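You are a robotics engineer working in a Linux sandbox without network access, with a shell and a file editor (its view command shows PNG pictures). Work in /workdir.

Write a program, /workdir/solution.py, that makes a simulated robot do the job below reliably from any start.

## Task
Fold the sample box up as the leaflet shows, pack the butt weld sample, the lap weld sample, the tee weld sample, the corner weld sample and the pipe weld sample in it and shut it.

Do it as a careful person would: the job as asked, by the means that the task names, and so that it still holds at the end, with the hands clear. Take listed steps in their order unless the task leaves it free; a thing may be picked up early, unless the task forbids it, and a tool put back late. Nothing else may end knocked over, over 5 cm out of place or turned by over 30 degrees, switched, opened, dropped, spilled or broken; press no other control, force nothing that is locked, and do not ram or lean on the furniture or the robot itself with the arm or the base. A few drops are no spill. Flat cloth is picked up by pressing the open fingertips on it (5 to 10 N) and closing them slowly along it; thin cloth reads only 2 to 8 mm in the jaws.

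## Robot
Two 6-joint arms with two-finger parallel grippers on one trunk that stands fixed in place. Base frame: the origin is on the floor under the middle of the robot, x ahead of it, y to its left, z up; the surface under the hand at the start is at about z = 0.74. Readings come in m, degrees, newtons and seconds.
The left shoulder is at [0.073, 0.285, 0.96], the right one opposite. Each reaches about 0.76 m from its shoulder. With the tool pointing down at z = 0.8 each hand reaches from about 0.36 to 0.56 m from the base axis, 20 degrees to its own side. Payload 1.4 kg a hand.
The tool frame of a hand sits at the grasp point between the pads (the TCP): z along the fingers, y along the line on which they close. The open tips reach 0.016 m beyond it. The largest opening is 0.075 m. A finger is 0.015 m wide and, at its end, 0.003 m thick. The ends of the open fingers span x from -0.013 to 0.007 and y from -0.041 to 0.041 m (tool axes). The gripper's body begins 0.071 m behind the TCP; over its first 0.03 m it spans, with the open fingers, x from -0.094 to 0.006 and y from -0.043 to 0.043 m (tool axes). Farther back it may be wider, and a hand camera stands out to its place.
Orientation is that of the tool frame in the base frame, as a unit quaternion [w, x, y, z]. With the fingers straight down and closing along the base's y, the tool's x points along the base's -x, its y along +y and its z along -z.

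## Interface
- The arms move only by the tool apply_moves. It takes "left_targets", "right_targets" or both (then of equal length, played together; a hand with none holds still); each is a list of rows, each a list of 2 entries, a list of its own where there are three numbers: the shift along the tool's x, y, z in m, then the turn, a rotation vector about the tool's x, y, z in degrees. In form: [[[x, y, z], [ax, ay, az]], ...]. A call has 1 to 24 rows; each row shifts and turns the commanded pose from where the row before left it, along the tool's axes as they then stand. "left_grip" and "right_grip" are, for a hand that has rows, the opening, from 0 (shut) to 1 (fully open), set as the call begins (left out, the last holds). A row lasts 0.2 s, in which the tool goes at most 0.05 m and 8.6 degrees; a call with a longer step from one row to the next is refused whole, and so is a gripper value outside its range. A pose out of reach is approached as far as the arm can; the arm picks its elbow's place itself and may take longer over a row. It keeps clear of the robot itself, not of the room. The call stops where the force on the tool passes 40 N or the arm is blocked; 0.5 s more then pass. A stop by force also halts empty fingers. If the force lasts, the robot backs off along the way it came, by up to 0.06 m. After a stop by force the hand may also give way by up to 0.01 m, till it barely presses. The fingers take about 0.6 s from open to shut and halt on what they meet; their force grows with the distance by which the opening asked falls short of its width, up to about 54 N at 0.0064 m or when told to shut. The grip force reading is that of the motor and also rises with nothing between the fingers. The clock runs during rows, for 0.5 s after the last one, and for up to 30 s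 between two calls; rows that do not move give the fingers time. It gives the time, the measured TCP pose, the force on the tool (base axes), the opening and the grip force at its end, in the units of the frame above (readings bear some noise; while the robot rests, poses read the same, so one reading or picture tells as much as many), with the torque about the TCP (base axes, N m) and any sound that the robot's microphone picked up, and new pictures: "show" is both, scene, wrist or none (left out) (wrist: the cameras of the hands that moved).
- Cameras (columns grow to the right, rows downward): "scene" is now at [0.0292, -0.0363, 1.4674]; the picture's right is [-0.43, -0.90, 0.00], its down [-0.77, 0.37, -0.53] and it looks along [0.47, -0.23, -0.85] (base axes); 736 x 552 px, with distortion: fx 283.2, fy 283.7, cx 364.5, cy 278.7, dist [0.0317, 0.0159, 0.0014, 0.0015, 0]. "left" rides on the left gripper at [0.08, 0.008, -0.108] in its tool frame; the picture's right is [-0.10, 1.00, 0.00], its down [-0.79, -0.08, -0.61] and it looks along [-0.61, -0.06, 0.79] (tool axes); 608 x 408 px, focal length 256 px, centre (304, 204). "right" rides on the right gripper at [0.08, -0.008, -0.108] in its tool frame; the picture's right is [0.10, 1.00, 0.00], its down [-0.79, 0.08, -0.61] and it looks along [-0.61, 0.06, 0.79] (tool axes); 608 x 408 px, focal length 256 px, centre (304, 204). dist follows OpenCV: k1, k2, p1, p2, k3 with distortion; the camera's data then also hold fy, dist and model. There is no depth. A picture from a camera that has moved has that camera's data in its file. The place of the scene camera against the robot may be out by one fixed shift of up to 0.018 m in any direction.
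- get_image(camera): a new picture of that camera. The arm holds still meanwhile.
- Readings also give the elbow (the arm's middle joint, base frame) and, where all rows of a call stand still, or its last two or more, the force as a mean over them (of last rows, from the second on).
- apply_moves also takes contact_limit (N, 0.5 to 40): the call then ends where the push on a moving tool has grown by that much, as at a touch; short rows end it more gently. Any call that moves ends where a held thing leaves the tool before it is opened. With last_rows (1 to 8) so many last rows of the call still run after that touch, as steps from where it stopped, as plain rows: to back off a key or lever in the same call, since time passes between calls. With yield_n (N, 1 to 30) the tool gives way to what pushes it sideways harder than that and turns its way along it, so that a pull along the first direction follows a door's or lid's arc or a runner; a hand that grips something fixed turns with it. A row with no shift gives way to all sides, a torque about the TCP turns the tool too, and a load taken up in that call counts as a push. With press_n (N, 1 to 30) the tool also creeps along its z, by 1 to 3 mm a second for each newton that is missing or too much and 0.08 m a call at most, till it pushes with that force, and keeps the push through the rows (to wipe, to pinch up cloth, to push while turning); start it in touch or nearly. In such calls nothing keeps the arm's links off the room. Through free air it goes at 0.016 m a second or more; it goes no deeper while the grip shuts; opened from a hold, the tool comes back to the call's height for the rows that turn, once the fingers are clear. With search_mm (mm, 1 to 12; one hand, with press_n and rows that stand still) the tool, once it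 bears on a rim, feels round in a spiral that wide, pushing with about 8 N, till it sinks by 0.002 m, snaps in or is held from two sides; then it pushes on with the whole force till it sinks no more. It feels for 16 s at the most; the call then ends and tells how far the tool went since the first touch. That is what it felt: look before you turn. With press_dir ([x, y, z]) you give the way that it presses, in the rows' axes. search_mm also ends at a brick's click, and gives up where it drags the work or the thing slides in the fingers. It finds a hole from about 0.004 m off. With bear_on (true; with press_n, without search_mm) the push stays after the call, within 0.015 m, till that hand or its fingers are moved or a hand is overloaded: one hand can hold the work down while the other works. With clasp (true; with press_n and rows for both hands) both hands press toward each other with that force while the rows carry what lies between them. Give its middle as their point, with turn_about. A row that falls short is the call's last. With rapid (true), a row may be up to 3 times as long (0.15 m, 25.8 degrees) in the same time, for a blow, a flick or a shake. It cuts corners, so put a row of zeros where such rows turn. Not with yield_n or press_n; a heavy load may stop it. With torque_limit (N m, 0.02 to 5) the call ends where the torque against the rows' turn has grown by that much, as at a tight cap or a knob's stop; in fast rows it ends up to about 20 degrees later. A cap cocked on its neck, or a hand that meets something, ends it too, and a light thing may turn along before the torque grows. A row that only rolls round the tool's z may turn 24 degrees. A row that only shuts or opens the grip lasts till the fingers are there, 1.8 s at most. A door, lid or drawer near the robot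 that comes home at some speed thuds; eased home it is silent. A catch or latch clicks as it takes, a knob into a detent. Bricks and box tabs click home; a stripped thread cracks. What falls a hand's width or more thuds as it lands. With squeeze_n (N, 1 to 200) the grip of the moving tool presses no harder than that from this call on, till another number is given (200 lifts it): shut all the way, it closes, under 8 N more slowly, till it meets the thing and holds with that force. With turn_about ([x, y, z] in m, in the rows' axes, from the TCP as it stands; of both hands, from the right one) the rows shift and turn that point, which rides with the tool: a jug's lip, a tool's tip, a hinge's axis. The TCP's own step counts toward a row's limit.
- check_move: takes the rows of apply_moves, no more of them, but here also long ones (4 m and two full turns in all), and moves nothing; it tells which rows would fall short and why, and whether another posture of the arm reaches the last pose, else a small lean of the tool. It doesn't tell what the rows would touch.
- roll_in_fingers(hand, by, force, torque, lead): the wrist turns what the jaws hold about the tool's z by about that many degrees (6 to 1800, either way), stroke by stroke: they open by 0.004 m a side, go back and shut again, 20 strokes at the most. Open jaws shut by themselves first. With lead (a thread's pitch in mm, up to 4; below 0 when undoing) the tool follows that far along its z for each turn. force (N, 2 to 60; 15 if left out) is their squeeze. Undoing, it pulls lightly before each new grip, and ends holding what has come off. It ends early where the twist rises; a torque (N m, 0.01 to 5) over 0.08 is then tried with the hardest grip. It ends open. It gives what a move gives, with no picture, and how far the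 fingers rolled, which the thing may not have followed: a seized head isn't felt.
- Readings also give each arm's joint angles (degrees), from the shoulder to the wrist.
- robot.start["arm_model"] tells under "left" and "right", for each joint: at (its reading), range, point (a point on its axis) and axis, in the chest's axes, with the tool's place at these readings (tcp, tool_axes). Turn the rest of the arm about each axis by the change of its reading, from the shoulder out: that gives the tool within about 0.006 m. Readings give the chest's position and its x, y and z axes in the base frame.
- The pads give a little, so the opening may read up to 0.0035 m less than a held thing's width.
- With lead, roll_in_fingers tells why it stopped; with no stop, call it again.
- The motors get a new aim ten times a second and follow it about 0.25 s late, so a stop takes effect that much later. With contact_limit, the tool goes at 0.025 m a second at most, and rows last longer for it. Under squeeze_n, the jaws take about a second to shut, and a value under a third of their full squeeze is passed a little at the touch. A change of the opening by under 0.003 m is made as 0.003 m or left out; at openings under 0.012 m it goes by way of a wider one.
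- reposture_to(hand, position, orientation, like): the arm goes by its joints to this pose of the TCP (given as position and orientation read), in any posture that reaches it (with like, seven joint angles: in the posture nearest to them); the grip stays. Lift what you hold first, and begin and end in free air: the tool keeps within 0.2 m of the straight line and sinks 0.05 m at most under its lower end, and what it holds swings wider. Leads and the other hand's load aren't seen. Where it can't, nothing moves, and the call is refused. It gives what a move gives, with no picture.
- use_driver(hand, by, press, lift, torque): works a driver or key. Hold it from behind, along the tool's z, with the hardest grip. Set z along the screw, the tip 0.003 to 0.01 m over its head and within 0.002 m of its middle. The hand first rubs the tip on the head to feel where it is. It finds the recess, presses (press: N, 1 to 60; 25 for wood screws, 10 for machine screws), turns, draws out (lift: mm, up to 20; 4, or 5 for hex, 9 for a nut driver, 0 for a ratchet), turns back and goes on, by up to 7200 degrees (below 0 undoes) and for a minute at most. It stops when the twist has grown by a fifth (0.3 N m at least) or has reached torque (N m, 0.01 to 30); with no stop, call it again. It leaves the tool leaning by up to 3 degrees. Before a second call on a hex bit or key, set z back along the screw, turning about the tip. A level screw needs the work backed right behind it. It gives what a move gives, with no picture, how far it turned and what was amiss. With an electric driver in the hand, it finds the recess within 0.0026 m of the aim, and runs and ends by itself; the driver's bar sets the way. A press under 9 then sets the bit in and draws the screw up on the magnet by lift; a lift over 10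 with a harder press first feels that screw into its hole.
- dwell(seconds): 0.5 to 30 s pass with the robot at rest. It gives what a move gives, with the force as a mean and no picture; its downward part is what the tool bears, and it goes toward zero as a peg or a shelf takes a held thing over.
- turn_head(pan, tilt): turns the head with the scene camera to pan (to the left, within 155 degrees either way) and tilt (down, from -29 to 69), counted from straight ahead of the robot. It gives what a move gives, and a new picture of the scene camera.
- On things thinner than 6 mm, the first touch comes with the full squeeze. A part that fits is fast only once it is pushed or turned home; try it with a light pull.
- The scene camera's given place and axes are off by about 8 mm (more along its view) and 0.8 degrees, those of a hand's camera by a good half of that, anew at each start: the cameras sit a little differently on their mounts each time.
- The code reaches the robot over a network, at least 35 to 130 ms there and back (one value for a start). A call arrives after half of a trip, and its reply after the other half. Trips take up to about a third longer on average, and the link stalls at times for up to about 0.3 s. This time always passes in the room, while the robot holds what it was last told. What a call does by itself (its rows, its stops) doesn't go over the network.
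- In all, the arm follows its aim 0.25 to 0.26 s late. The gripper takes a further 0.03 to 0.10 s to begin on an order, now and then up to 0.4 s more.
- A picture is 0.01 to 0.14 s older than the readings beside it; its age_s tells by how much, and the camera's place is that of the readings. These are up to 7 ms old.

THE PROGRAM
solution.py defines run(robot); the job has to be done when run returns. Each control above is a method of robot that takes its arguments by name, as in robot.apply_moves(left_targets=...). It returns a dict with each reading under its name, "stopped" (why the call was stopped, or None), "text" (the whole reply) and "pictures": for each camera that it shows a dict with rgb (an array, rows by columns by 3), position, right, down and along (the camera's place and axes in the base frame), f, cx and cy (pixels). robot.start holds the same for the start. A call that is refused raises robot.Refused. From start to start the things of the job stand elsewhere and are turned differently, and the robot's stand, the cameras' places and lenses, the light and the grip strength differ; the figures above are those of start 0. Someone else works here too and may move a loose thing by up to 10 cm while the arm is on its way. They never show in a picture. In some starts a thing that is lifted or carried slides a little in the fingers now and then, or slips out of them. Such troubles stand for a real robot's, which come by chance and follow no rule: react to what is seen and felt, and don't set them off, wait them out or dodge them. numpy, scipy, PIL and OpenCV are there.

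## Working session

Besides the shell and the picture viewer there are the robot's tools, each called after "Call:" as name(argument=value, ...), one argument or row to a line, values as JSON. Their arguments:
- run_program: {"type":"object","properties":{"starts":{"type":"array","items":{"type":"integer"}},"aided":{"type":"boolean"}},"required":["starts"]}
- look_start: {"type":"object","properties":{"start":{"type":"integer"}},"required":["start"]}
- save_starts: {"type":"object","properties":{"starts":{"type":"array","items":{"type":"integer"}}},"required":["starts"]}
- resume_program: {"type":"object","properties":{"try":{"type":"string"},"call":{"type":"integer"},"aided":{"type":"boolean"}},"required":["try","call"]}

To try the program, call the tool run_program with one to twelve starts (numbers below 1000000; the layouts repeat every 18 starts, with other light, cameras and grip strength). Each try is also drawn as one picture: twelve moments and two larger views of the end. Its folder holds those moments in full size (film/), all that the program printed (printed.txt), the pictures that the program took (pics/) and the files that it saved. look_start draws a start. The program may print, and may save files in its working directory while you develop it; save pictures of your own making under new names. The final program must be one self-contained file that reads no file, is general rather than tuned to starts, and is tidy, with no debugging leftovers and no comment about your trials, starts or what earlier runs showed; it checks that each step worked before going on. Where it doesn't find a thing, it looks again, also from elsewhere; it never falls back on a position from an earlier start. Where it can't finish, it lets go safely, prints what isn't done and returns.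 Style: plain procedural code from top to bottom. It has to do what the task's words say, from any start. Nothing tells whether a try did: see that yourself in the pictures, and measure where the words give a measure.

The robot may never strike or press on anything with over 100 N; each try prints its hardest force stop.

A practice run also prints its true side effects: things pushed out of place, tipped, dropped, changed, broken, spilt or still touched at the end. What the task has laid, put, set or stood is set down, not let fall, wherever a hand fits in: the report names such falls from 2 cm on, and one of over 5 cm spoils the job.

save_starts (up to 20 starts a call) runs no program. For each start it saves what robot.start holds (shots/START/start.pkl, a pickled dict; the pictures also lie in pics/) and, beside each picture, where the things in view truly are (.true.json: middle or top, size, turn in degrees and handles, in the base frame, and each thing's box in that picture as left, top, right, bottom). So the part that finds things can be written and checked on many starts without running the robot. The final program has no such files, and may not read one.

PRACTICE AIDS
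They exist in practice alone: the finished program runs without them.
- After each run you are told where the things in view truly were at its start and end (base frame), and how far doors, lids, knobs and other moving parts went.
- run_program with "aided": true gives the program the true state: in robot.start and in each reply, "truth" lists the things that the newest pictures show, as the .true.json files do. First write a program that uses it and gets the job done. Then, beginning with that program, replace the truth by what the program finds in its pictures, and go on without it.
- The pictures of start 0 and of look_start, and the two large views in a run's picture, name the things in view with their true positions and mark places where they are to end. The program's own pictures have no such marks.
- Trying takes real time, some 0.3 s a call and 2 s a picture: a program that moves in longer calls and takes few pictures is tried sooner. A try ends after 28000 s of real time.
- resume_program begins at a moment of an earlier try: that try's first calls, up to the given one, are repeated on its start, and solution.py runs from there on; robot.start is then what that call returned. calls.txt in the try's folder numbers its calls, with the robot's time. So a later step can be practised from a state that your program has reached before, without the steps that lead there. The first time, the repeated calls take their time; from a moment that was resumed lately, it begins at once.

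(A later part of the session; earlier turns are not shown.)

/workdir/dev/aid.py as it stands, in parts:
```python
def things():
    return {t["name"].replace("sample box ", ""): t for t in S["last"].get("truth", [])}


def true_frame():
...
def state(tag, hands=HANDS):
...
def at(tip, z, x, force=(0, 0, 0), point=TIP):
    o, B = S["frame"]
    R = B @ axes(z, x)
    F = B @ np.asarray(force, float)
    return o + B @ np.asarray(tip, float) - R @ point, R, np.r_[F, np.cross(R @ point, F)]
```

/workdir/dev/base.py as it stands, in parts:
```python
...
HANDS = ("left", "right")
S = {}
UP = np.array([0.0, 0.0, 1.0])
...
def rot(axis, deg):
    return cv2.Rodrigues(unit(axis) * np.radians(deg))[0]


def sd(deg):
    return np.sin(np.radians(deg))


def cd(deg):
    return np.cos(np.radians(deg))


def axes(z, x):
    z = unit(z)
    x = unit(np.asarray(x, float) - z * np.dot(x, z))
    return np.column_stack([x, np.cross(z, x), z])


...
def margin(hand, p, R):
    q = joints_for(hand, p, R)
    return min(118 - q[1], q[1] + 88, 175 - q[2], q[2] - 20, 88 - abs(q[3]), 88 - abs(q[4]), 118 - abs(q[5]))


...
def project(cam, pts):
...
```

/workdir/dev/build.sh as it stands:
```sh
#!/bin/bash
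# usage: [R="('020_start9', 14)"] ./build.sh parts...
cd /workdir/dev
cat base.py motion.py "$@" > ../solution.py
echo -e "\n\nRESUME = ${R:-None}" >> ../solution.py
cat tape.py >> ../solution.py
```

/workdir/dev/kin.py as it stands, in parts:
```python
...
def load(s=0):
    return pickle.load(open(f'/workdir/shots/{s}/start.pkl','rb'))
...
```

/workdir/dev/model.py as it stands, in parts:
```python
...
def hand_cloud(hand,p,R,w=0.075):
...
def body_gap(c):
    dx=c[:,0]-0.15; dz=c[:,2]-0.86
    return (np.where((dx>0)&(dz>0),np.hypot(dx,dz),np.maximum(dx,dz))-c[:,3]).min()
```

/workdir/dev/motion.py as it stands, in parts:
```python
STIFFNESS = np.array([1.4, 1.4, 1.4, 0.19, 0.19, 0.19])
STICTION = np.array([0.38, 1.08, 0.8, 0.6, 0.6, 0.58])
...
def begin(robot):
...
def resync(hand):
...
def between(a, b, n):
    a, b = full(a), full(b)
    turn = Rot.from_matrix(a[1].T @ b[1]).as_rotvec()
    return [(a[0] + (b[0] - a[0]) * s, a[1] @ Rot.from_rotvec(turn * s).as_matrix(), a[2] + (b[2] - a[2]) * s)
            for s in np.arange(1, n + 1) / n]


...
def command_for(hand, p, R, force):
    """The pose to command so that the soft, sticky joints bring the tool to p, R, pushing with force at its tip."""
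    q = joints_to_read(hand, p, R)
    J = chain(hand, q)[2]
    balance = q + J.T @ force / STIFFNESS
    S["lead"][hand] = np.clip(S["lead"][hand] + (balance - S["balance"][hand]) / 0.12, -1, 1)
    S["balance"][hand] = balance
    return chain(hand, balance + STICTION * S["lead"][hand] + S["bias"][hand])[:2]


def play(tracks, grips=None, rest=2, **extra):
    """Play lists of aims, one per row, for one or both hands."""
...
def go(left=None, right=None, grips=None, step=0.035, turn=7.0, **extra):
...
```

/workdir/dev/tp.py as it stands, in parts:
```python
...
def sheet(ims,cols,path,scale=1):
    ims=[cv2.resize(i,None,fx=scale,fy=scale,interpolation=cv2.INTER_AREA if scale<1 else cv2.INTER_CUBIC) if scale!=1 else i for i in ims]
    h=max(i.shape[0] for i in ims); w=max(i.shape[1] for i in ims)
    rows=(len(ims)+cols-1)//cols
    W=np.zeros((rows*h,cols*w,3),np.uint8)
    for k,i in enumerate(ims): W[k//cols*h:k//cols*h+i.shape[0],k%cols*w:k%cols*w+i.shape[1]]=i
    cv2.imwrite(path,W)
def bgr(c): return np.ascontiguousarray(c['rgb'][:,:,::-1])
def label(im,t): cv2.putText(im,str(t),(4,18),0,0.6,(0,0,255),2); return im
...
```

```bash
cd /workdir/dev; cat > q.py <<'E'
from base import *
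import model
exec(open('motion.py').read()); exec(open('aid.py').read())
def place(x,y,yaw=0): S['frame']=(np.array([x,y,0.74]),rot(UP,yaw))
def info(hand,pose,w=0.075):
    c=model.hand_cloud(hand,pose[0],pose[1],w)
    return round(margin(hand,pose[0],pose[1])), round(model.body_gap(c)*1000)
E
cat > t1.py <<'E'
from q import *
def tool(out,X,phi,lam):
    out=np.array(out,float); X=np.array(X,float)
    Z=out*sd(phi)-UP*cd(phi)
    return Z*cd(lam)+X*sd(lam), X*cd(lam)-Z*sd(lam)
for by in (0.153,0.08):
  place(0.332,by)
  for name,hand,h,out,X in [('far','left',[.0764,0,0],[1,0,0],[0,1,0]),('near','left',[-.0764,0,0],[-1,0,0],[0,1,0]),('near','right',[-.0764,0,0],[-1,0,0],[0,-1,0]),
     ('fwing','right',[.065,-.215,0],[1,0,0],[0,-1,0]),('nwing','right',[-.065,-.215,0],[-1,0,0],[0,-1,0]),('nwing','left',[-.065,-.215,0],[-1,0,0],[0,1,0]),('flap','right',[0,-.243,0],[0,-1,0],[-1,0,0]),('flap','left',[0,-.243,0],[0,-1,0],[-1,0,0])]:
    for lam in (15,0,-15,-30):
        row=[]
        for phi in (0,20,35,50):
            Z,x=tool(out,X,phi,lam); R=axes(Z,x); sgn=-np.sign(R[:,1]@out)
            w=0.075-phi*0.0006
            row.append(info(hand,at(h,Z,x,point=np.array([0,sgn*w/2,0.016])),w))
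        print(by,name,hand,lam,row)
E
python3 t1.py
```

```text
0.153 far left 15 [(33, 226), (61, 204), (54, 150), (43, 99)]
0.153 far left 0 [(45, 232), (58, 202), (45, 142), (33, 78)]
0.153 far left -15 [(49, 232), (51, 197), (35, 131), (24, 64)]
0.153 far left -30 [(44, 232), (45, 191), (30, 123), (19, 56)]
0.153 near left 15 [(47, 5), (36, 37), (20, 58), (3, 73)]
0.153 near left 0 [(34, 5), (46, 44), (28, 59), (10, 75)]
0.153 near left -15 [(23, 5), (43, 43), (36, 58), (16, 74)]
0.153 near left -30 [(14, 5), (36, 42), (42, 57), (22, 73)]
0.153 near right 15 [(-6, 5), (-12, 37), (-19, 58), (-28, 56)]
0.153 near right 0 [(20, 5), (-6, 44), (-9, 59), (-19, 70)]
0.153 near right -15 [(53, 5), (34, 43), (-6, 58), (-7, 74)]
0.153 near right -30 [(74, 5), (58, 42), (44, 57), (27, 73)]
0.153 fwing right 15 [(18, 180), (46, 193), (52, 139), (39, 89)]
0.153 fwing right 0 [(37, 221), (66, 191), (60, 134), (50, 78)]
0.153 fwing right -15 [(52, 221), (61, 186), (47, 129), (37, 66)]
0.153 fwing right -30 [(58, 221), (52, 179), (38, 117), (26, 54)]
0.153 nwing right 15 [(42, 16), (24, 49), (7, 69), (-14, 84)]
0.153 nwing right 0 [(55, 16), (39, 55), (21, 70), (-1, 86)]
0.153 nwing right -15 [(41, 16), (54, 55), (34, 70), (12, 85)]
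0.153 nwing right -30 [(28, 16), (46, 54), (44, 69), (25, 84)]
0.153 nwing left 15 [(18, 16), (-13, 49), (-20, 69), (-30, 68)]
0.153 nwing left 0 [(43, 16), (23, 55), (-1, 70), (-23, 85)]
0.153 nwing left -15 [(66, 16), (46, 55), (27, 70), (-1, 85)]
0.153 nwing left -30 [(52, 16), (55, 54), (43, 69), (29, 84)]
0.153 flap right 15 [(36, 116), (18, 117), (0, 116), (-31, 103)]
0.153 flap right 0 [(56, 80), (35, 80), (17, 80), (-7, 80)]
0.153 flap right -15 [(48, 51), (52, 51), (32, 51), (9, 51)]
0.153 flap right -30 [(34, 29), (52, 29), (44, 29), (26, 29)]
0.153 flap left 15 [(-6, 103), (31, 116), (52, 115), (40, 115)]
0.153 flap left 0 [(7, 80), (55, 80), (64, 80), (52, 80)]
0.153 flap left -15 [(38, 51), (62, 51), (61, 51), (52, 51)]
0.153 flap left -30 [(54, 29), (59, 29), (54, 29), (37, 29)]
0.08 far left 15 [(20, 187), (49, 203), (52, 150), (40, 100)]
0.08 far left 0 [(37, 227), (66, 202), (58, 145), (47, 87)]
0.08 far left -15 [(51, 232), (60, 197), (46, 136), (35, 72)]
0.08 far left -30 [(55, 232), (52, 188), (38, 125), (25, 61)]
0.08 near left 15 [(45, 5), (28, 37), (12, 58), (-7, 73)]
0.08 near left 0 [(50, 5), (42, 44), (24, 59), (4, 75)]
0.08 near left -15 [(35, 5), (53, 43), (36, 58), (15, 74)]
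0.08 near left -30 [(23, 5), (41, 42), (45, 57), (27, 73)]
0.08 near right 15 [(13, 5), (-12, 37), (-20, 58), (-29, 63)]
0.08 near right 0 [(41, 5), (21, 44), (-5, 59), (-21, 75)]
0.08 near right -15 [(65, 5), (46, 43), (27, 58), (-1, 74)]
0.08 near right -30 [(55, 5), (56, 42), (43, 57), (33, 73)]
0.08 fwing right 15 [(32, 221), (59, 193), (53, 139), (41, 89)]
0.08 fwing right 0 [(45, 221), (61, 191), (45, 134), (34, 73)]
0.08 fwing right -15 [(52, 221), (51, 186), (35, 124), (24, 58)]
0.08 fwing right -30 [(47, 221), (44, 180), (29, 114), (17, 48)]
0.08 nwing right 15 [(52, 16), (33, 49), (17, 69), (-1, 84)]
0.08 nwing right 0 [(40, 16), (44, 55), (26, 70), (6, 86)]
0.08 nwing right -15 [(28, 16), (48, 55), (34, 70), (14, 85)]
0.08 nwing right -30 [(18, 16), (39, 54), (42, 69), (21, 84)]
0.08 nwing left 15 [(-6, 16), (-12, 49), (-19, 66), (-29, 60)]
0.08 nwing left 0 [(26, 16), (-6, 55), (-10, 70), (-20, 75)]
0.08 nwing left -15 [(56, 16), (36, 55), (11, 70), (-9, 85)]
0.08 nwing left -30 [(71, 16), (57, 54), (44, 69), (25, 84)]
0.08 flap right 15 [(40, 116), (27, 117), (13, 116), (-4, 115)]
0.08 flap right 0 [(56, 80), (45, 80), (30, 80), (11, 80)]
0.08 flap right -15 [(39, 51), (52, 51), (47, 51), (27, 51)]
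0.08 flap right -30 [(24, 29), (37, 29), (43, 29), (34, 29)]
0.08 flap left 15 [(-6, 92), (-6, 102), (29, 115), (43, 115)]
0.08 flap left 0 [(-6, 80), (27, 80), (57, 80), (56, 80)]
0.08 flap left -15 [(-6, 51), (50, 51), (56, 51), (53, 51)]
0.08 flap left -30 [(11, 29), (55, 29), (52, 29), (48, 29)]
```

```bash
cd /workdir/dev; python3 - <<'E'
import pickle,numpy as np
e=pickle.load(open('err_024_start9.pkl','rb'))
open('err9.py','w').write("\nERR9 = {"+", ".join(f"'{h}': np.array({np.round(v,5).tolist()})" for h,v in e.items())+"}\n")
print(e)
E
cat > f2.py <<'E'


def look(names):
    S['last']=r=S['robot'].get_image(camera='scene')
    T=things()
    return [T.get(n,{}).get('now') for n in names]


PANELS = {
    "left side": dict(hand="left", hinge=[0.0914, 0, 0], out=[1, 0, 0], length=0.0535, X=[0, 1, 0], lean=0),
    "right side": dict(hand="left", hinge=[-0.0914, 0, 0], out=[-1, 0, 0], length=0.0535, X=[0, 1, 0], lean=-0.5),
    "left lid wing": dict(hand="right", hinge=[0.087, -0.212, 0], out=[1, 0, 0], length=0.0443, X=[0, -1, 0], lean=0),
    "right lid wing": dict(hand="right", hinge=[-0.087, -0.212, 0], out=[-1, 0, 0], length=0.0443, X=[0, -1, 0], lean=-0.5),
    "lid flap": dict(hand="right", hinge=[0, -0.2651, 0], out=[0, -1, 0], length=0.0442, X=[-1, 0, 0], lean=-0.5),
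}


def tilted(panel, phi):
    out, X = np.array(panel["out"], float), np.array(panel["X"], float)
    Z = out * sd(phi) - UP * cd(phi)
    lean = panel["lean"] * max(0, phi - 20) * 1.5
    return Z * cd(lean) + X * sd(lean), X * cd(lean) - Z * sd(lean)


def straddle(panel, inside, phi, width, press=0, z=0.0026, outer=0):
    """The inner fingertip on the card, inside (m) from the crease; the outer finger beyond the panel's edge."""
    out = np.array(panel["out"], float)
    Z, X = tilted(panel, phi)
    side = -np.sign(axes(Z, X)[:, 1] @ out)
    p, R, wrench = at(np.array(panel["hinge"]) - out * inside + UP * z, Z, X, [0, 0, -press], np.array([-0.002, side * (width / 2 + 0.001), 0.016]))
    return p, R, wrench + np.r_[-outer * UP, np.cross(R @ [-0.002, -side * width / 2, 0.016], -outer * UP)]


def pinched(panel, angle, depth=0.012, moment=0):
    Z, X = tilted(panel, angle - 90)
    out = np.array(panel["out"], float)
    p, R, wrench = at(np.array(panel["hinge"]) + UP * 0.0013 + depth * (out * cd(angle) + UP * sd(angle)), Z, X)
    return p, R, wrench + np.r_[0, 0, 0, S["frame"][1] @ np.cross(out, UP) * moment]


def lever_up(name, angle, squeeze, press, top, inside=0.03):
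    panel = PANELS[name]
    hand, L = panel["hand"], panel["length"]
    inside = min(inside, 0.069 - L * cd(angle))
    rise = L * sd(angle)
    def width(phi):
        return inside * cd(phi) + np.sqrt(max(L * L - (rise + inside * sd(phi)) ** 2, 0)) - 0.001
    def pose(*a, **k):
        return straddle(panel, inside, *a, **k)
    go(**{hand: pose(-2, 0.075, z=0.07)}, grips={hand: 1}, rest=0)
    go(**{hand: [pose(-2, 0.075, z=0.008), pose(-2, 0.075, 3, outer=2), pose(-2, 0.075, press, outer=2)]}, step=0.02, show='wrist'); state('down',[hand])
    play({hand: between(S["aim"][hand], pose(-2, width(0), press, outer=1), 3)}, grips={hand: 0}, squeeze_n=squeeze, rest=3)
    w0=S['last'][hand+'_width']
    play({hand: [pose(phi, width(phi), press) for phi in np.arange(5.5, top + 1, 7.5)]}, rest=0, show="both"); state(f'top w0={w0} {width(0):.4f} {width(top):.4f}',[hand])
    return pose(top, 0.075, 3)


def let_go(name, pose):
    panel = PANELS[name]
    hand = panel["hand"]
    go(**{hand: pose}, grips={hand: 1}, rest=1)
    p, R, _ = S["aim"][hand]
    go(**{hand: [(p + UP * 0.03 + S["frame"][1] @ panel["out"] * 0.01, R), straddle(panel, 0.015, 0, 0.075, z=0.12)]}, show="both"); state('away',[])
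    S['frame']=true_frame()
    return things().get(name,{}).get('now',0)


def start9(robot):
    begin(robot)
    S['errors']={h:ERR9[h].copy() for h in HANDS}
    for h in HANDS: resync(h)
    S['frame']=true_frame()
    robot.turn_head(pan=0,tilt=65)
E
cat > e8.py <<'E'
def run(robot):
    start9(robot)
    go(left=at([0.0,0.0,0.15],[0,0,-1],[-1,0,0]), right=at([0.0,-0.40,0.2],[0,0,-1],[-1,0,0]),grips={'left':1},show='scene')
    for name in ('left side','right side'):
        a=0
        for k in range(2):
            a=let_go(name,lever_up(name,a,11,18,43))
    go(left=at([0.0,0.1,0.2],[0,0,-1],[-1,0,0]))
    for name in ('left lid wing','right lid wing','lid flap'):
        a=0
        for k in range(1):
            a=let_go(name,lever_up(name,a,11,18,43))
E
./build.sh aid.py err9.py f2.py e8.py && python3 dry.py 9
```

```text
{'left': array([ 2.00923131e-01, -1.07150904e+00,  5.31147320e-01, -1.69490804e-03,
       -1.04809336e+00, -6.56757039e-01,  1.65382500e-21,  4.01482779e-01,
        3.21657933e-02,  9.14961182e-01,  1.53546933e+00,  1.77867579e-06,
        3.66645768e-03,  1.37914423e-03, -3.88842026e-03,  2.16893986e-03,
       -1.62978424e-03, -4.46119006e-03,  4.32937984e-01,  3.54452401e-01,
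       -6.98670074e-02]), 'right': array([-2.39923930e-01, -1.29332251e+00,  1.79473860e+00, -3.40418938e+00,
        1.37024873e+00,  1.22911867e+00, -2.93063642e-20,  4.55790801e-01,
       -6.15243788e-02,  7.36443236e-01,  1.09804650e+00, -3.66746826e-06,
       -4.61878201e-03, -2.35291826e-03, -8.43827580e-04,  1.94499229e-03,
        1.36854754e-03,  2.63303938e-03,  1.64880800e-01,  5.21287023e-01,
       -1.68646326e-01])}
call 15 arm gap 0.222 (np.int64(397), np.int64(89)) body [0.007 0.175]
call 16 arm gap 0.257 (np.int64(397), np.int64(89)) body [-0.031  0.175]
call 17 arm gap 0.249 (np.int64(397), np.int64(89)) body [-0.001  0.175]
call 21 arm gap 0.222 (np.int64(397), np.int64(89)) body [0.    0.175]
call 22 arm gap 0.257 (np.int64(397), np.int64(89)) body [-0.031  0.175]
call 23 arm gap 0.249 (np.int64(397), np.int64(89)) body [-0.001  0.175]
call 35 arm gap 0.171 (np.int64(113), np.int64(397)) body [ 0.196 -0.011]
```

Call:
run_program(
  starts=[9],
  aided=true,
)

```text
start 9: the program ran to its end; ended at 92 s after 45 calls; force stops 0; side effects: none; picture: runs/025_start9/film.png
truly, at the start (base frame, m): sample box middle [0.332, 0.153, 0.741], turned 178.0 degrees; butt weld sample middle [0.486, -0.196, 0.754], turned 4.0 degrees; sample box inside top [0.331, 0.151, 0.743], turned 178.0 degrees; lap weld sample middle [0.457, -0.309, 0.758], turned 74.0 degrees; tee weld sample middle [0.312, -0.214, 0.752], turned -38.0 degrees; corner weld sample middle [0.583, -0.265, 0.762], turned -3.0 degrees; pipe weld sample middle [0.293, -0.288, 0.752], turned 67.0 degrees; sample box lid flap middle [0.319, -0.134, 0.741], turned to 0.0 degrees (shut 90.0, open 0.0); sample box right back ear middle [0.209, 0.058, 0.741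], turned to 0.0 degrees (shut 90.0, open 0.0); sample box back wall middle [0.327, 0.052, 0.741], turned to -0.0 degrees (shut 90.0, open 0.0); sample box right lid wing middle [0.216, -0.042, 0.741], turned to 0.0 degrees (shut 90.0, open 0.0); sample box right side middle [0.214, 0.158, 0.741], turned to -0.0 degrees (shut 90.0, open 0.0); sample box lid middle [0.323, -0.043, 0.741], turned to 0.0 degrees (shut 90.0, open 0.0); sample box left back ear middle [0.445, 0.048, 0.741], turned to 0.0 degrees (shut 90.0, open 0.0); sample box left lid wing middle [0.43, -0.051, 0.741], turned to 0.0 degrees (shut 90.0, open 0.0); sample box right front ear middle [0.218, 0.258, 0.741], turned to -0.0 degrees (shut 90.0, open 0.0)
truly, at the end (base frame, m): sample box middle [0.322, 0.145, 0.742], turned 178.0 degrees; butt weld sample middle [0.486, -0.196, 0.754], turned 4.0 degrees; sample box inside top [0.322, 0.144, 0.743], turned 178.0 degrees; lap weld sample middle [0.457, -0.309, 0.758], turned 74.0 degrees; tee weld sample middle [0.312, -0.214, 0.752], turned -38.0 degrees; corner weld sample middle [0.583, -0.265, 0.762], turned -3.0 degrees; pipe weld sample middle [0.293, -0.288, 0.752], turned 67.0 degrees; sample box lid flap middle [0.312, -0.142, 0.742], turned to 0.2 degrees (shut 90.0, open 0.0); sample box lid middle [0.315, -0.051, 0.742], turned to -0.0 degrees (shut 90.0, open 0.0); sample box right lid wing middle [0.208, -0.05, 0.742], turned to 0.2 degrees (shut 90.0, open 0.0); sample box left lid wing middle [0.422, -0.058, 0.742], turned to 0.9 degrees (shut 90.0, open 0.0); sample box front wall middle [0.326, 0.246, 0.742], turned to -0.0 degrees (shut 90.0, open 0.0); sample box wall top middle [0.327, 0.276, 0.741], turned to 0.0 degrees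 (shut 90.0, open 0.0); sample box inner wall middle [0.328, 0.305, 0.742], turned to 0.0 degrees (shut 90.0, open 0.0); sample box back wall middle [0.318, 0.045, 0.742], turned to 0.0 degrees (shut 90.0, open 0.0); sample box left front ear middle [0.44, 0.241, 0.754], turned to -0.0 degrees (shut 90.0, open 0.0)
truly, parts that move: sample box lid flap turns from 90 (shut) to 0 (open) degrees: 0 at the start, 0 to 0.3 on the way, 0.2 at the end; sample box right back ear turns from 90 (shut) to 0 (open) degrees: 0 at the start, 0 to 0.3 on the way, 0.3 at the end; sample box back wall turns from 90 (shut) to 0 (open) degrees: -0 at the start, -0.1 to 0.1 on the way, 0 at the end; sample box right lid wing turns from 90 (shut) to 0 (open) degrees: 0 at the start, 0 to 0.2 on the way, 0.2 at the end; sample box right side turns from 90 (shut) to 0 (open) degrees: -0 at the start, -0 to 0.2 on the way, 0.2 at the end; sample box lid turns from 90 (shut) to 0 (open) degrees: 0 at the start, 0 to 0 on the way, -0 at the end; sample box left back ear turns from 90 (shut) to 0 (open) degrees: 0 at the start, 0 to 0 on the way, 0 at the end; sample box left lid wing turns from 90 (shut) to 0 (open) degrees: 0 at the start, 0 to 0.9 on the way, 0.9 at the end
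ach, approached as far as the arm can: row 1 (row 1: the arm would meet the robot's body; short by 0.017 m and 2.0 degrees)"]
[top w0=0.0571 0.0680 0.0627] #24 t=44.5 box=[0. 0. 2.] yaw=178 tilt=0 | || left hand out of reach, approached as far as the arm can: row 1 (row 1: the arm would meet the robot's body; short by 0.017 m and 2.0 degrees)
      l tip=[-117.4    8.5   83.1] aim=[-117.    8.   83.] rot=[0. 0. 0.] F=[-0.6 -0.   0.1] w=0.0449 m=39
[away] #26 t=49.5 box=[-4.  1.  1.] yaw=179 tilt=0 |
[down] #29 t=59.5 box=[0. 0. 2.] yaw=179 tilt=0 |
      r tip=[  94.6 -214.7    0.2] aim=[ 101. -214.    1.] rot=[-0.5  1.   0.1] F=[-3.4 -0.6 23.7] w=0.0748 m=37
[top w0=0.0738 0.0680 0.0580] #31 t=63.8 box=[0. 0. 2.] yaw=179 tilt=0 | llw=1
      r tip=[  70.7 -217.1   14.2] aim=[  84. -214.   23.] rot=[-0.9  2.2  1. ] F=[-4.7  1.4 16.4] w=0.0354 m=52
[away] #33 t=68.2 box=[ 3. -1.  2.] yaw=179 tilt=0 | llw=1
!! None ["right hand out of reach, approached as far as the arm can: row 1 (row 1: the arm would meet the robot's body; short by 0.023 m and 2.0 degrees)"]
[down] #35 t=71.0 box=[0. 0. 2.] yaw=179 tilt=0 | llw=1 || right hand out of reach, approached as far as the arm can: row 1 (row 1: the arm would meet the robot's body; short by 0.023 m and 2.0 degrees)
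      r tip=[ -96.9 -216.    68.5] aim=[ -97. -216.   69.] rot=[0. 0. 0.] F=[2.  1.  0.7] w=0.0748 m=47
!! None ["right hand out of reach, approached as far as the arm can: row 1 (row 1: the arm would meet the robot's body; short by 0.042 m and 4.0 degrees)"]
!! None ["right hand out of reach, approached as far as the arm can: row 1 (row 1: the arm would meet the robot's body; short by 0.021 m and 3.0 degrees)"]
[top w0=0.0646 0.0680 0.0580] #37 t=72.6 box=[0. 0. 2.] yaw=179 tilt=0 | llw=1 || right hand out of reach, approached as far as the arm can: row 1 (row 1: the arm would meet the robot's body; short by 0.021 m and 3.0 degrees)
      r tip=[ -99.6 -214.1   63.2] aim=[-100. -214.   63.] rot=[0. 0. 0.] F=[-0.2 -0.3  0.7] w=0.0537 m=49
[away] #39 t=77.8 box=[-3. -0.  2.] yaw=179 tilt=0 |
[down] #41 t=84.0 box=[0. 0. 2.] yaw=179 tilt=0 | llw=1
      r tip=[ -15.1 -286.2   -1.1] aim=[  -2. -279.    1.] rot=[-0.9  2.9 -0.3] F=[-1.3 -1.  29.9] w=0.0745 m=57
[top w0=0.0619 0.0680 0.0580] #43 t=87.9 box=[ 0. -1.  2.] yaw=179 tilt=0 | llw=1
      r tip=[ -11.6 -256.9   16.7] aim=[  -2. -263.   23.] rot=[0.4 2.6 0.7] F=[-2.   2.8 21.6] w=0.0323 m=22
[away] #45 t=92.3 box=[ 4. -7.  2.] yaw=178 tilt=0 | llw=1
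```

```bash
cd /workdir/dev; cut -c1-220 ../runs/025_start9/printed.txt | head -20; python3 tp.py 025_start9 4l 6l 10l 12l 29r 31r 41r 43r 43s
```

```text
[down] #4 t=9.4 box=[0. 0. 1.] yaw=178 tilt=0 |
      l tip=[108.7   5.    0.2] aim=[114.   2.   1.] rot=[0.3 1.2 0.3] F=[-4.9  1.2 22.5] w=0.0745 m=41
[top w0=0.0697 0.0680 0.0628] #6 t=13.7 box=[ 1. -1.  1.] yaw=177 tilt=0 | ls=8
      l tip=[87.3  6.2 13.6] aim=[100.   2.  25.] rot=[ 1.   2.1 -0.5] F=[-2.3  0.  18.8] w=0.0388 m=38
[away] #8 t=18.2 box=[ 1. -1.  1.] yaw=177 tilt=0 | ls=8
[down] #10 t=22.2 box=[0. 0. 1.] yaw=177 tilt=0 | ls=8
      l tip=[108.3   3.1   0. ] aim=[114.   2.   1.] rot=[0.2 1.2 0.1] F=[-4.4 -0.1 24.7] w=0.0741 m=41
[top w0=0.0707 0.0680 0.0610] #12 t=25.8 box=[0. 0. 2.] yaw=177 tilt=0 | ls=66
      l tip=[91.9  4.3 18.9] aim=[98.  2. 24.] rot=[ 0.6  2.1 -0.1] F=[ 4.9  1.6 13.2] w=0.0581 m=38
[away] #14 t=30.2 box=[-5. -0.  2.] yaw=177 tilt=0 | ls=29
!! None ["left hand out of reach, approached as far as the arm can: row 7 (row 7: the arm would meet the robot's body; short by 0.011 m and 0.0 degrees)"]
!! None ["left hand out of reach, approached as far as the arm can: row 1 (row 1: the arm would meet the robot's body; short by 0.023 m and 1.0 degrees)"]
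[down] #16 t=33.0 box=[0. 0. 2.] yaw=177 tilt=0 | ls=29 || left hand out of reach, approached as far as the arm can: row 1 (row 1: the arm would meet the robot's body; short by 0.023 m and 1.0 degrees)
      l tip=[-105.5    2.3   71.3] aim=[-105.    2.   71.] rot=[0. 0. 0.] F=[ 1.9 -1.5  0.7] w=0.0751 m=38
!! None ["left hand out of reach, approached as far as the arm can: row 1 (row 1: the arm would meet the robot's body; short by 0.041 m and 4.0 degrees)"]
!! None ["left hand out of reach, approached as far as the arm can: row 1 (row 1: the arm would meet the robot's body; short by 0.033 m and 5.0 degrees)"]
[top w0=0.0571 0.0680 0.0628] #18 t=35.6 box=[0. 0. 2.] yaw=177 tilt=0 | ls=29 || left hand out of reach, approached as far as the arm can: row 1 (row 1: the arm would meet the robot's body; short by 0.033 m and 5.0 degr
      l tip=[-105.9    2.4   64.3] aim=[-106.    2.   64.] rot=[0. 0. 0.] F=[0.3 0.6 0.6] w=0.0391 m=37
[away] #20 t=40.6 box=[-6. -0.  2.] yaw=178 tilt=0 |
!! None ["left hand out of reach, approached as far as the arm can: row 1 (row 1: the arm would meet the robot's body; short by 0.015 m and 1.0 degrees)"]
```

View /workdir/v/a.png

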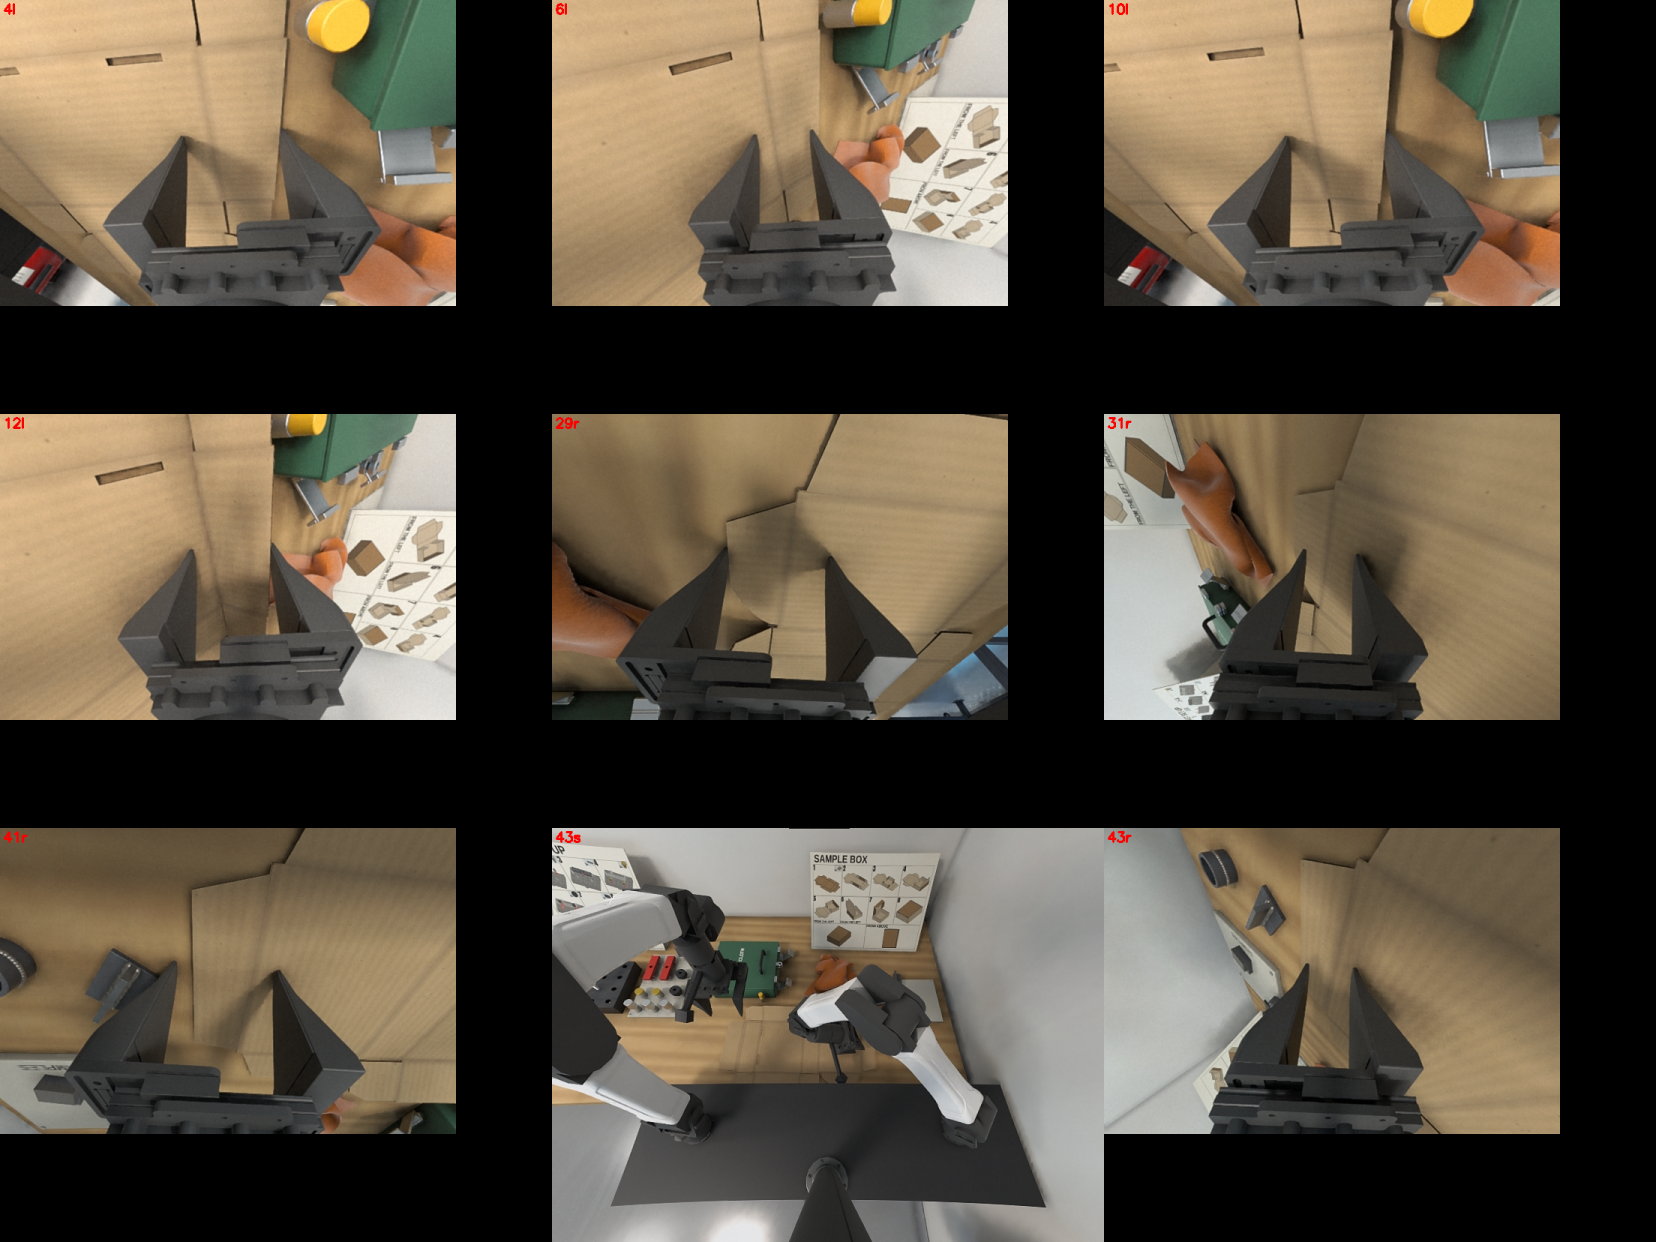

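```bash
cd /workdir/runs; cut -c1-170 021_start9/printed.txt | tail -32; echo; cut -c1-170 023_start9/printed.txt | tail -20
```

```text
[30] #6 t=12.6 box=[-3. -0.  1.] yaw=177 tilt=0 | ls=6
[away] #8 t=16.4 box=[-5. -1.  1.] yaw=178 tilt=0 | ls=6
[70] #12 t=24.1 box=[-6. -1.  1.] yaw=177 tilt=0 | ls=9
[away] #14 t=28.7 box=[-10.  -2.   1.] yaw=178 tilt=0 | ls=9
[hold] #16 t=35.0 box=[0. 0. 1.] yaw=178 tilt=0 | ls=9
      r tip=[ -9.7 -63.2  -6. ] aim=[  0. -55.   2.] rot=[-2.2  1.2  0.1] F=[-0.7 -2.  18. ] w=0.0 m=61
[90] #18 t=40.5 box=[-3.  4.  1.] yaw=-180 tilt=0 | ls=62  rbe=1
      l tip=[112.3  54.2  44.8] aim=[95. 50. 41.] rot=[ 0.7 -3.5 -0.1] F=[4.3 1.3 0.8] w=0.0 m=40
[away] #19 t=42.9 box=[-3.  4.  1.] yaw=-180 tilt=0 | ls=23  rbe=1
[110] #21 t=47.7 box=[-5.  5.  1.] yaw=-179 tilt=0 | ls=91  rbe=1
      l tip=[88.3 47.8 40.3] aim=[81. 50. 40.] rot=[-0.4 -1.5 -0.6] F=[ 4.5 -1.2 -0.8] w=0.0 m=40
=========== resumed at 22
[away] #22 t=50.1 box=[-5.  5.  1.] yaw=-179 tilt=0 | ls=46  rbe=1
[120] #26 t=60.2 box=[-6. -2.  1.] yaw=-178 tilt=0 | ls=102
      l tip=[77.3 53.7 36.4] aim=[75. 50. 38.] rot=[ 0.9 -0.4  0.2] F=[4.1 1.2 0.6] w=0.0 m=42
[away] #27 t=62.6 box=[-6. -2.  2.] yaw=-178 tilt=0 | ls=54
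[135] #29 t=67.2 box=[-13.  -2.   2.] yaw=-176 tilt=0 | ls=102
      l tip=[69.7 53.9 33. ] aim=[66. 50. 32.] rot=[ 0.5 -1.   0.2] F=[3.6 1.  2.3] w=0.0 m=43
[away] #30 t=69.6 box=[-13.  -2.   2.] yaw=-176 tilt=0 | ls=57
[150] #32 t=74.4 box=[-14.  -2.   1.] yaw=-176 tilt=0 | ls=104
      l tip=[68.5 50.8 27.1] aim=[59. 50. 25.] rot=[ 0.3 -2.2 -0.2] F=[2.8 0.6 3.3] w=0.0 m=43
[away] #33 t=76.9 box=[-14.  -2.   2.] yaw=-176 tilt=0 | ls=59
[165] #35 t=81.7 box=[-14.  -2.   1.] yaw=-176 tilt=0 | ls=108
      l tip=[69.7 50.3 17.8] aim=[54. 50. 16.] rot=[ 0.2 -3.5 -0.1] F=[2.5 1.1 3.8] w=0.0 m=43
[away] #36 t=84.1 box=[-14.  -2.   2.] yaw=-176 tilt=0 | ls=61
[178] #38 t=88.9 box=[-15.  -2.   1.] yaw=-176 tilt=0 | ls=112
      l tip=[71.2 52.1  5. ] aim=[52. 50.  7.] rot=[ 0.7 -4.3 -0.3] F=[4.3 0.2 5.2] w=0.0 m=43
[away] #39 t=91.5 box=[-15.  -2.   2.] yaw=-176 tilt=0 | ls=63  rbe=1
later [63.1]

=========== resumed at 57
[away] #57 t=185.3 box=[-12.   1.   2.] yaw=-173 tilt=0 | ls=66  rbe=1
[120] #61 t=194.7 box=[ -2. -12.   4.] yaw=-173 tilt=1 | bw=-1  ls=119
      l tip=[84.7  1.5 16. ] aim=[85. -0. 12.] rot=[ 0.6 -0.4 -0. ] F=[ 0.3 -0.7 -0.5] w=0.002 m=39
held [118.7]
[away] #66 t=205.6 box=[ -1. -13.   2.] yaw=-172 tilt=0 | fw=1  ls=70
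[135] #69 t=213.1 box=[-2. -2.  2.] yaw=-171 tilt=0 | ls=135
      l tip=[81.8  0.8 11.3] aim=[83.  0. 10.] rot=[ 0.4 -0.5  0.2] F=[ 0.6 -0.6  2.1] w=0.002 m=33
held [134.8]
[away] #74 t=224.6 box=[-0. -2.  2.] yaw=-171 tilt=0 | ls=79
[135] #77 t=232.3 box=[-3. -1.  2.] yaw=-170 tilt=0 | ls=135
      l tip=[81.1  2.3 11.7] aim=[83. -0. 10.] rot=[ 0.5 -0.5  0.3] F=[-0.2  0.   1.8] w=0.002 m=34
held [135.0]
[away] #82 t=258.8 box=[ 1. -3.  2.] yaw=-170 tilt=0 | lbe=-1  lfe=-1  ls=80
[145] #85 t=266.4 box=[-4. -3.  2.] yaw=-170 tilt=0 | lbe=-8  lfe=-8  ls=142
      l tip=[80.7 -0.3 11.1] aim=[82. -0.  8.] rot=[ 0.4 -0.2 -0.2] F=[-1.9 -1.   5.2] w=0.0027 m=32
held [144.1]
[away] #90 t=293.2 box=[-0. -2.  2.] yaw=-169 tilt=0 | lbe=-7  lfe=-7  ls=86
```

```bash
cd /workdir/dev; cat top.py | head -40; cat > t2.py <<'E'
import pickle,json
from tp import *
ims=[]
for s in range(18):
    st=pickle.load(open(f'/workdir/shots/{s}/start.pkl','rb')); c=st['pictures']['scene']
    xs=np.arange(0.75,0.12,-0.002); ys=np.arange(0.45,-0.35,-0.002)
    P=np.stack(np.broadcast_arrays(xs[:,None],ys[None],0.742),-1)
    px=project(c,P).reshape(len(xs),len(ys),2).astype(np.float32)
    im=cv2.remap(bgr(c),px[...,0],px[...,1],cv2.INTER_CUBIC)
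    for x in (0.5,0.3): cv2.line(im,(0,int((0.75-x)/0.002)),(999,int((0.75-x)/0.002)),(255,255,0),1)
    for y in (0.2,0,-0.2): cv2.line(im,(int((0.45-y)/0.002),0),(int((0.45-y)/0.002),999),(255,255,0),1)
    ims.append(label(im,s))
sheet(ims,5,'/workdir/v/a.png',0.9)
E
python3 t2.py
```

```text
from base import *
def topview(cam,x0=0.1,x1=0.9,y0=-0.7,y1=0.6,res=0.002,z=0.74,grid=True):
    xs=np.arange(x1,x0,-res); ys=np.arange(y1,y0,-res)
    X,Y=np.meshgrid(xs,ys,indexing='ij')
    uv=project(cam,np.c_[X.ravel(),Y.ravel(),np.full(X.size,z)]).reshape(*X.shape,2).astype(np.float32)
    im=cv2.remap(np.ascontiguousarray(cam['rgb'][:,:,::-1]),uv[...,0],uv[...,1],cv2.INTER_CUBIC)
    if grid:
        for x in np.arange(np.ceil(x0*10)/10,x1,0.1):
            for y in np.arange(np.ceil(y0*10)/10,y1,0.1):
                cv2.circle(im,(int(round((y1-y)/res)),int(round((x1-x)/res))),2,(0,0,255) if abs(y)<1e-6 or abs(x-0.5)<1e-6 else (255,0,0),-1)
    return im
if __name__=='__main__':
    import kin
    ims=[topview(kin.load(s)['pictures']['scene'],res=0.0025) for s in range(18)]
    cv2.imwrite('/workdir/v/a.png',np.vstack([np.hstack(ims[3*k:3*k+3]) for k in range(6)]))
```

View /workdir/v/a.png

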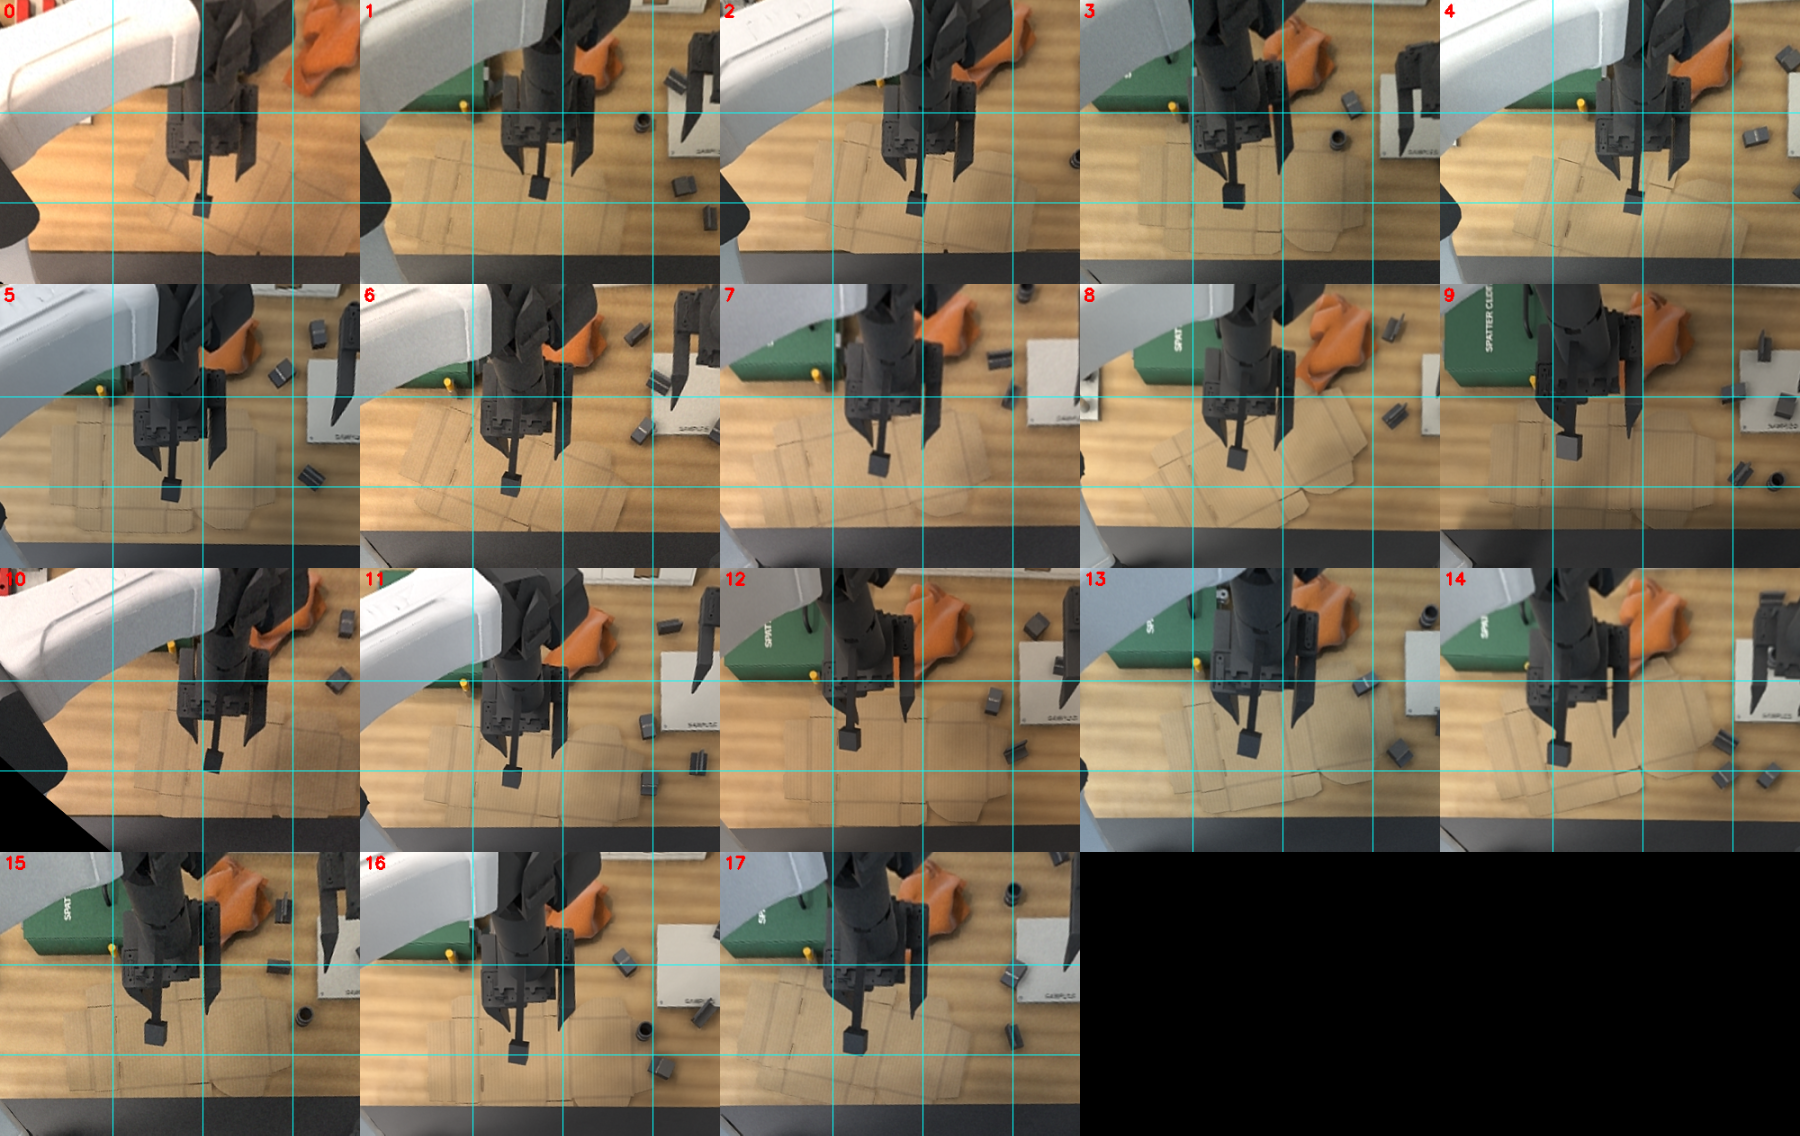

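```bash
cd /workdir/dev; python3 - <<'E'
s=open('motion.py').read()
s=s.replace('''    balance = q + J.T @ force / STIFFNESS
''','''    balance = q + J.T @ force / STIFFNESS + S["bias"][hand]
''').replace('''balance + STICTION * S["lead"][hand] + S["bias"][hand])''','''balance + STICTION * S["lead"][hand])''')
open('motion.py','w').write(s)
s=open('f2.py').read()
s=s.replace('''    go(**{hand: [pose(-2, 0.075, z=0.008), pose(-2, 0.075, 3, outer=2), pose(-2, 0.075, press, outer=2)]}, step=0.02, show='wrist'); state('down',[hand])
''','''    go(**{hand: pose(-2, 0.075, z=0.01)}, step=0.02); state('over',[hand])
    go(**{hand: pose(-2, 0.075, z=-0.003)}, step=0.005); state('touch',[hand])
    go(**{hand: pose(-2, 0.075, press, outer=2, z=0)}, step=0.02, show='wrist'); state('down',[hand])
''')
s=s.replace('''def start9''','''def over_fold(name, angle, shift=(0,0,0), top=143):
    panel = PANELS[name]
    hand = panel["hand"]
    go(**{hand: pinched(panel, angle, 0.014)}, grips={hand: 0}, squeeze_n=40, rest=3, show='both'); state('pinched',[hand])
    go(**{hand: [pinched(panel, a, moment=(a - 90) / 130) for a in np.linspace(angle, top, 4)]}, show='both'); state('over',[hand])
    S['robot'].dwell(seconds=5)
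    go(**{hand: [pinched(panel, a) for a in np.linspace(top, 88, 4)]}, show='both'); state('back',[hand])
    S['frame']=(S['frame'][0]+shift,S['frame'][1])
    go(**{hand: pinched(panel, 88)}, step=0.015)
    go(**{hand: pinched(panel, 88)}, grips={hand: 0.4}, rest=2)
    go(**{hand: pinched(panel, 88, 0.09)}, show='both'); state('away',[])
    S['frame']=true_frame()


def start9''')
open('f2.py','w').write(s)
E
cat > e8.py <<'E'
def run(robot):
    start9(robot)
    go(left=at([0.0,0.0,0.15],[0,0,-1],[-1,0,0]), right=at([0.0,-0.40,0.2],[0,0,-1],[-1,0,0]),grips={'left':1},show='scene')
    for name,shift in (('left side',[0.04,0,0]),):
        a=0
        for k in range(2):
            a=let_go(name,lever_up(name,a,11,18,43))
        lever_up(name,a,11,18,43)
        over_fold(name,130,shift)
    a=0; name='right side'
    for k in range(2):
        a=let_go(name,lever_up(name,a,9,14,43))
E
./build.sh aid.py err9.py f2.py e8.py && python3 dry.py 9
```

```text
call 32 arm gap 0.222 (np.int64(397), np.int64(89)) body [0.007 0.175]
call 33 arm gap 0.238 (np.int64(397), np.int64(89)) body [-0.01   0.175]
call 34 arm gap 0.243 (np.int64(397), np.int64(89)) body [-0.01   0.175]
call 35 arm gap 0.254 (np.int64(397), np.int64(89)) body [-0.027  0.175]
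call 36 arm gap 0.241 (np.int64(397), np.int64(89)) body [0.006 0.175]
call 40 arm gap 0.222 (np.int64(397), np.int64(89)) body [0.    0.175]
call 41 arm gap 0.238 (np.int64(397), np.int64(89)) body [-0.01   0.175]
call 42 arm gap 0.243 (np.int64(397), np.int64(89)) body [-0.01   0.175]
call 43 arm gap 0.254 (np.int64(397), np.int64(89)) body [-0.027  0.175]
call 44 arm gap 0.241 (np.int64(397), np.int64(89)) body [0.006 0.175]
```

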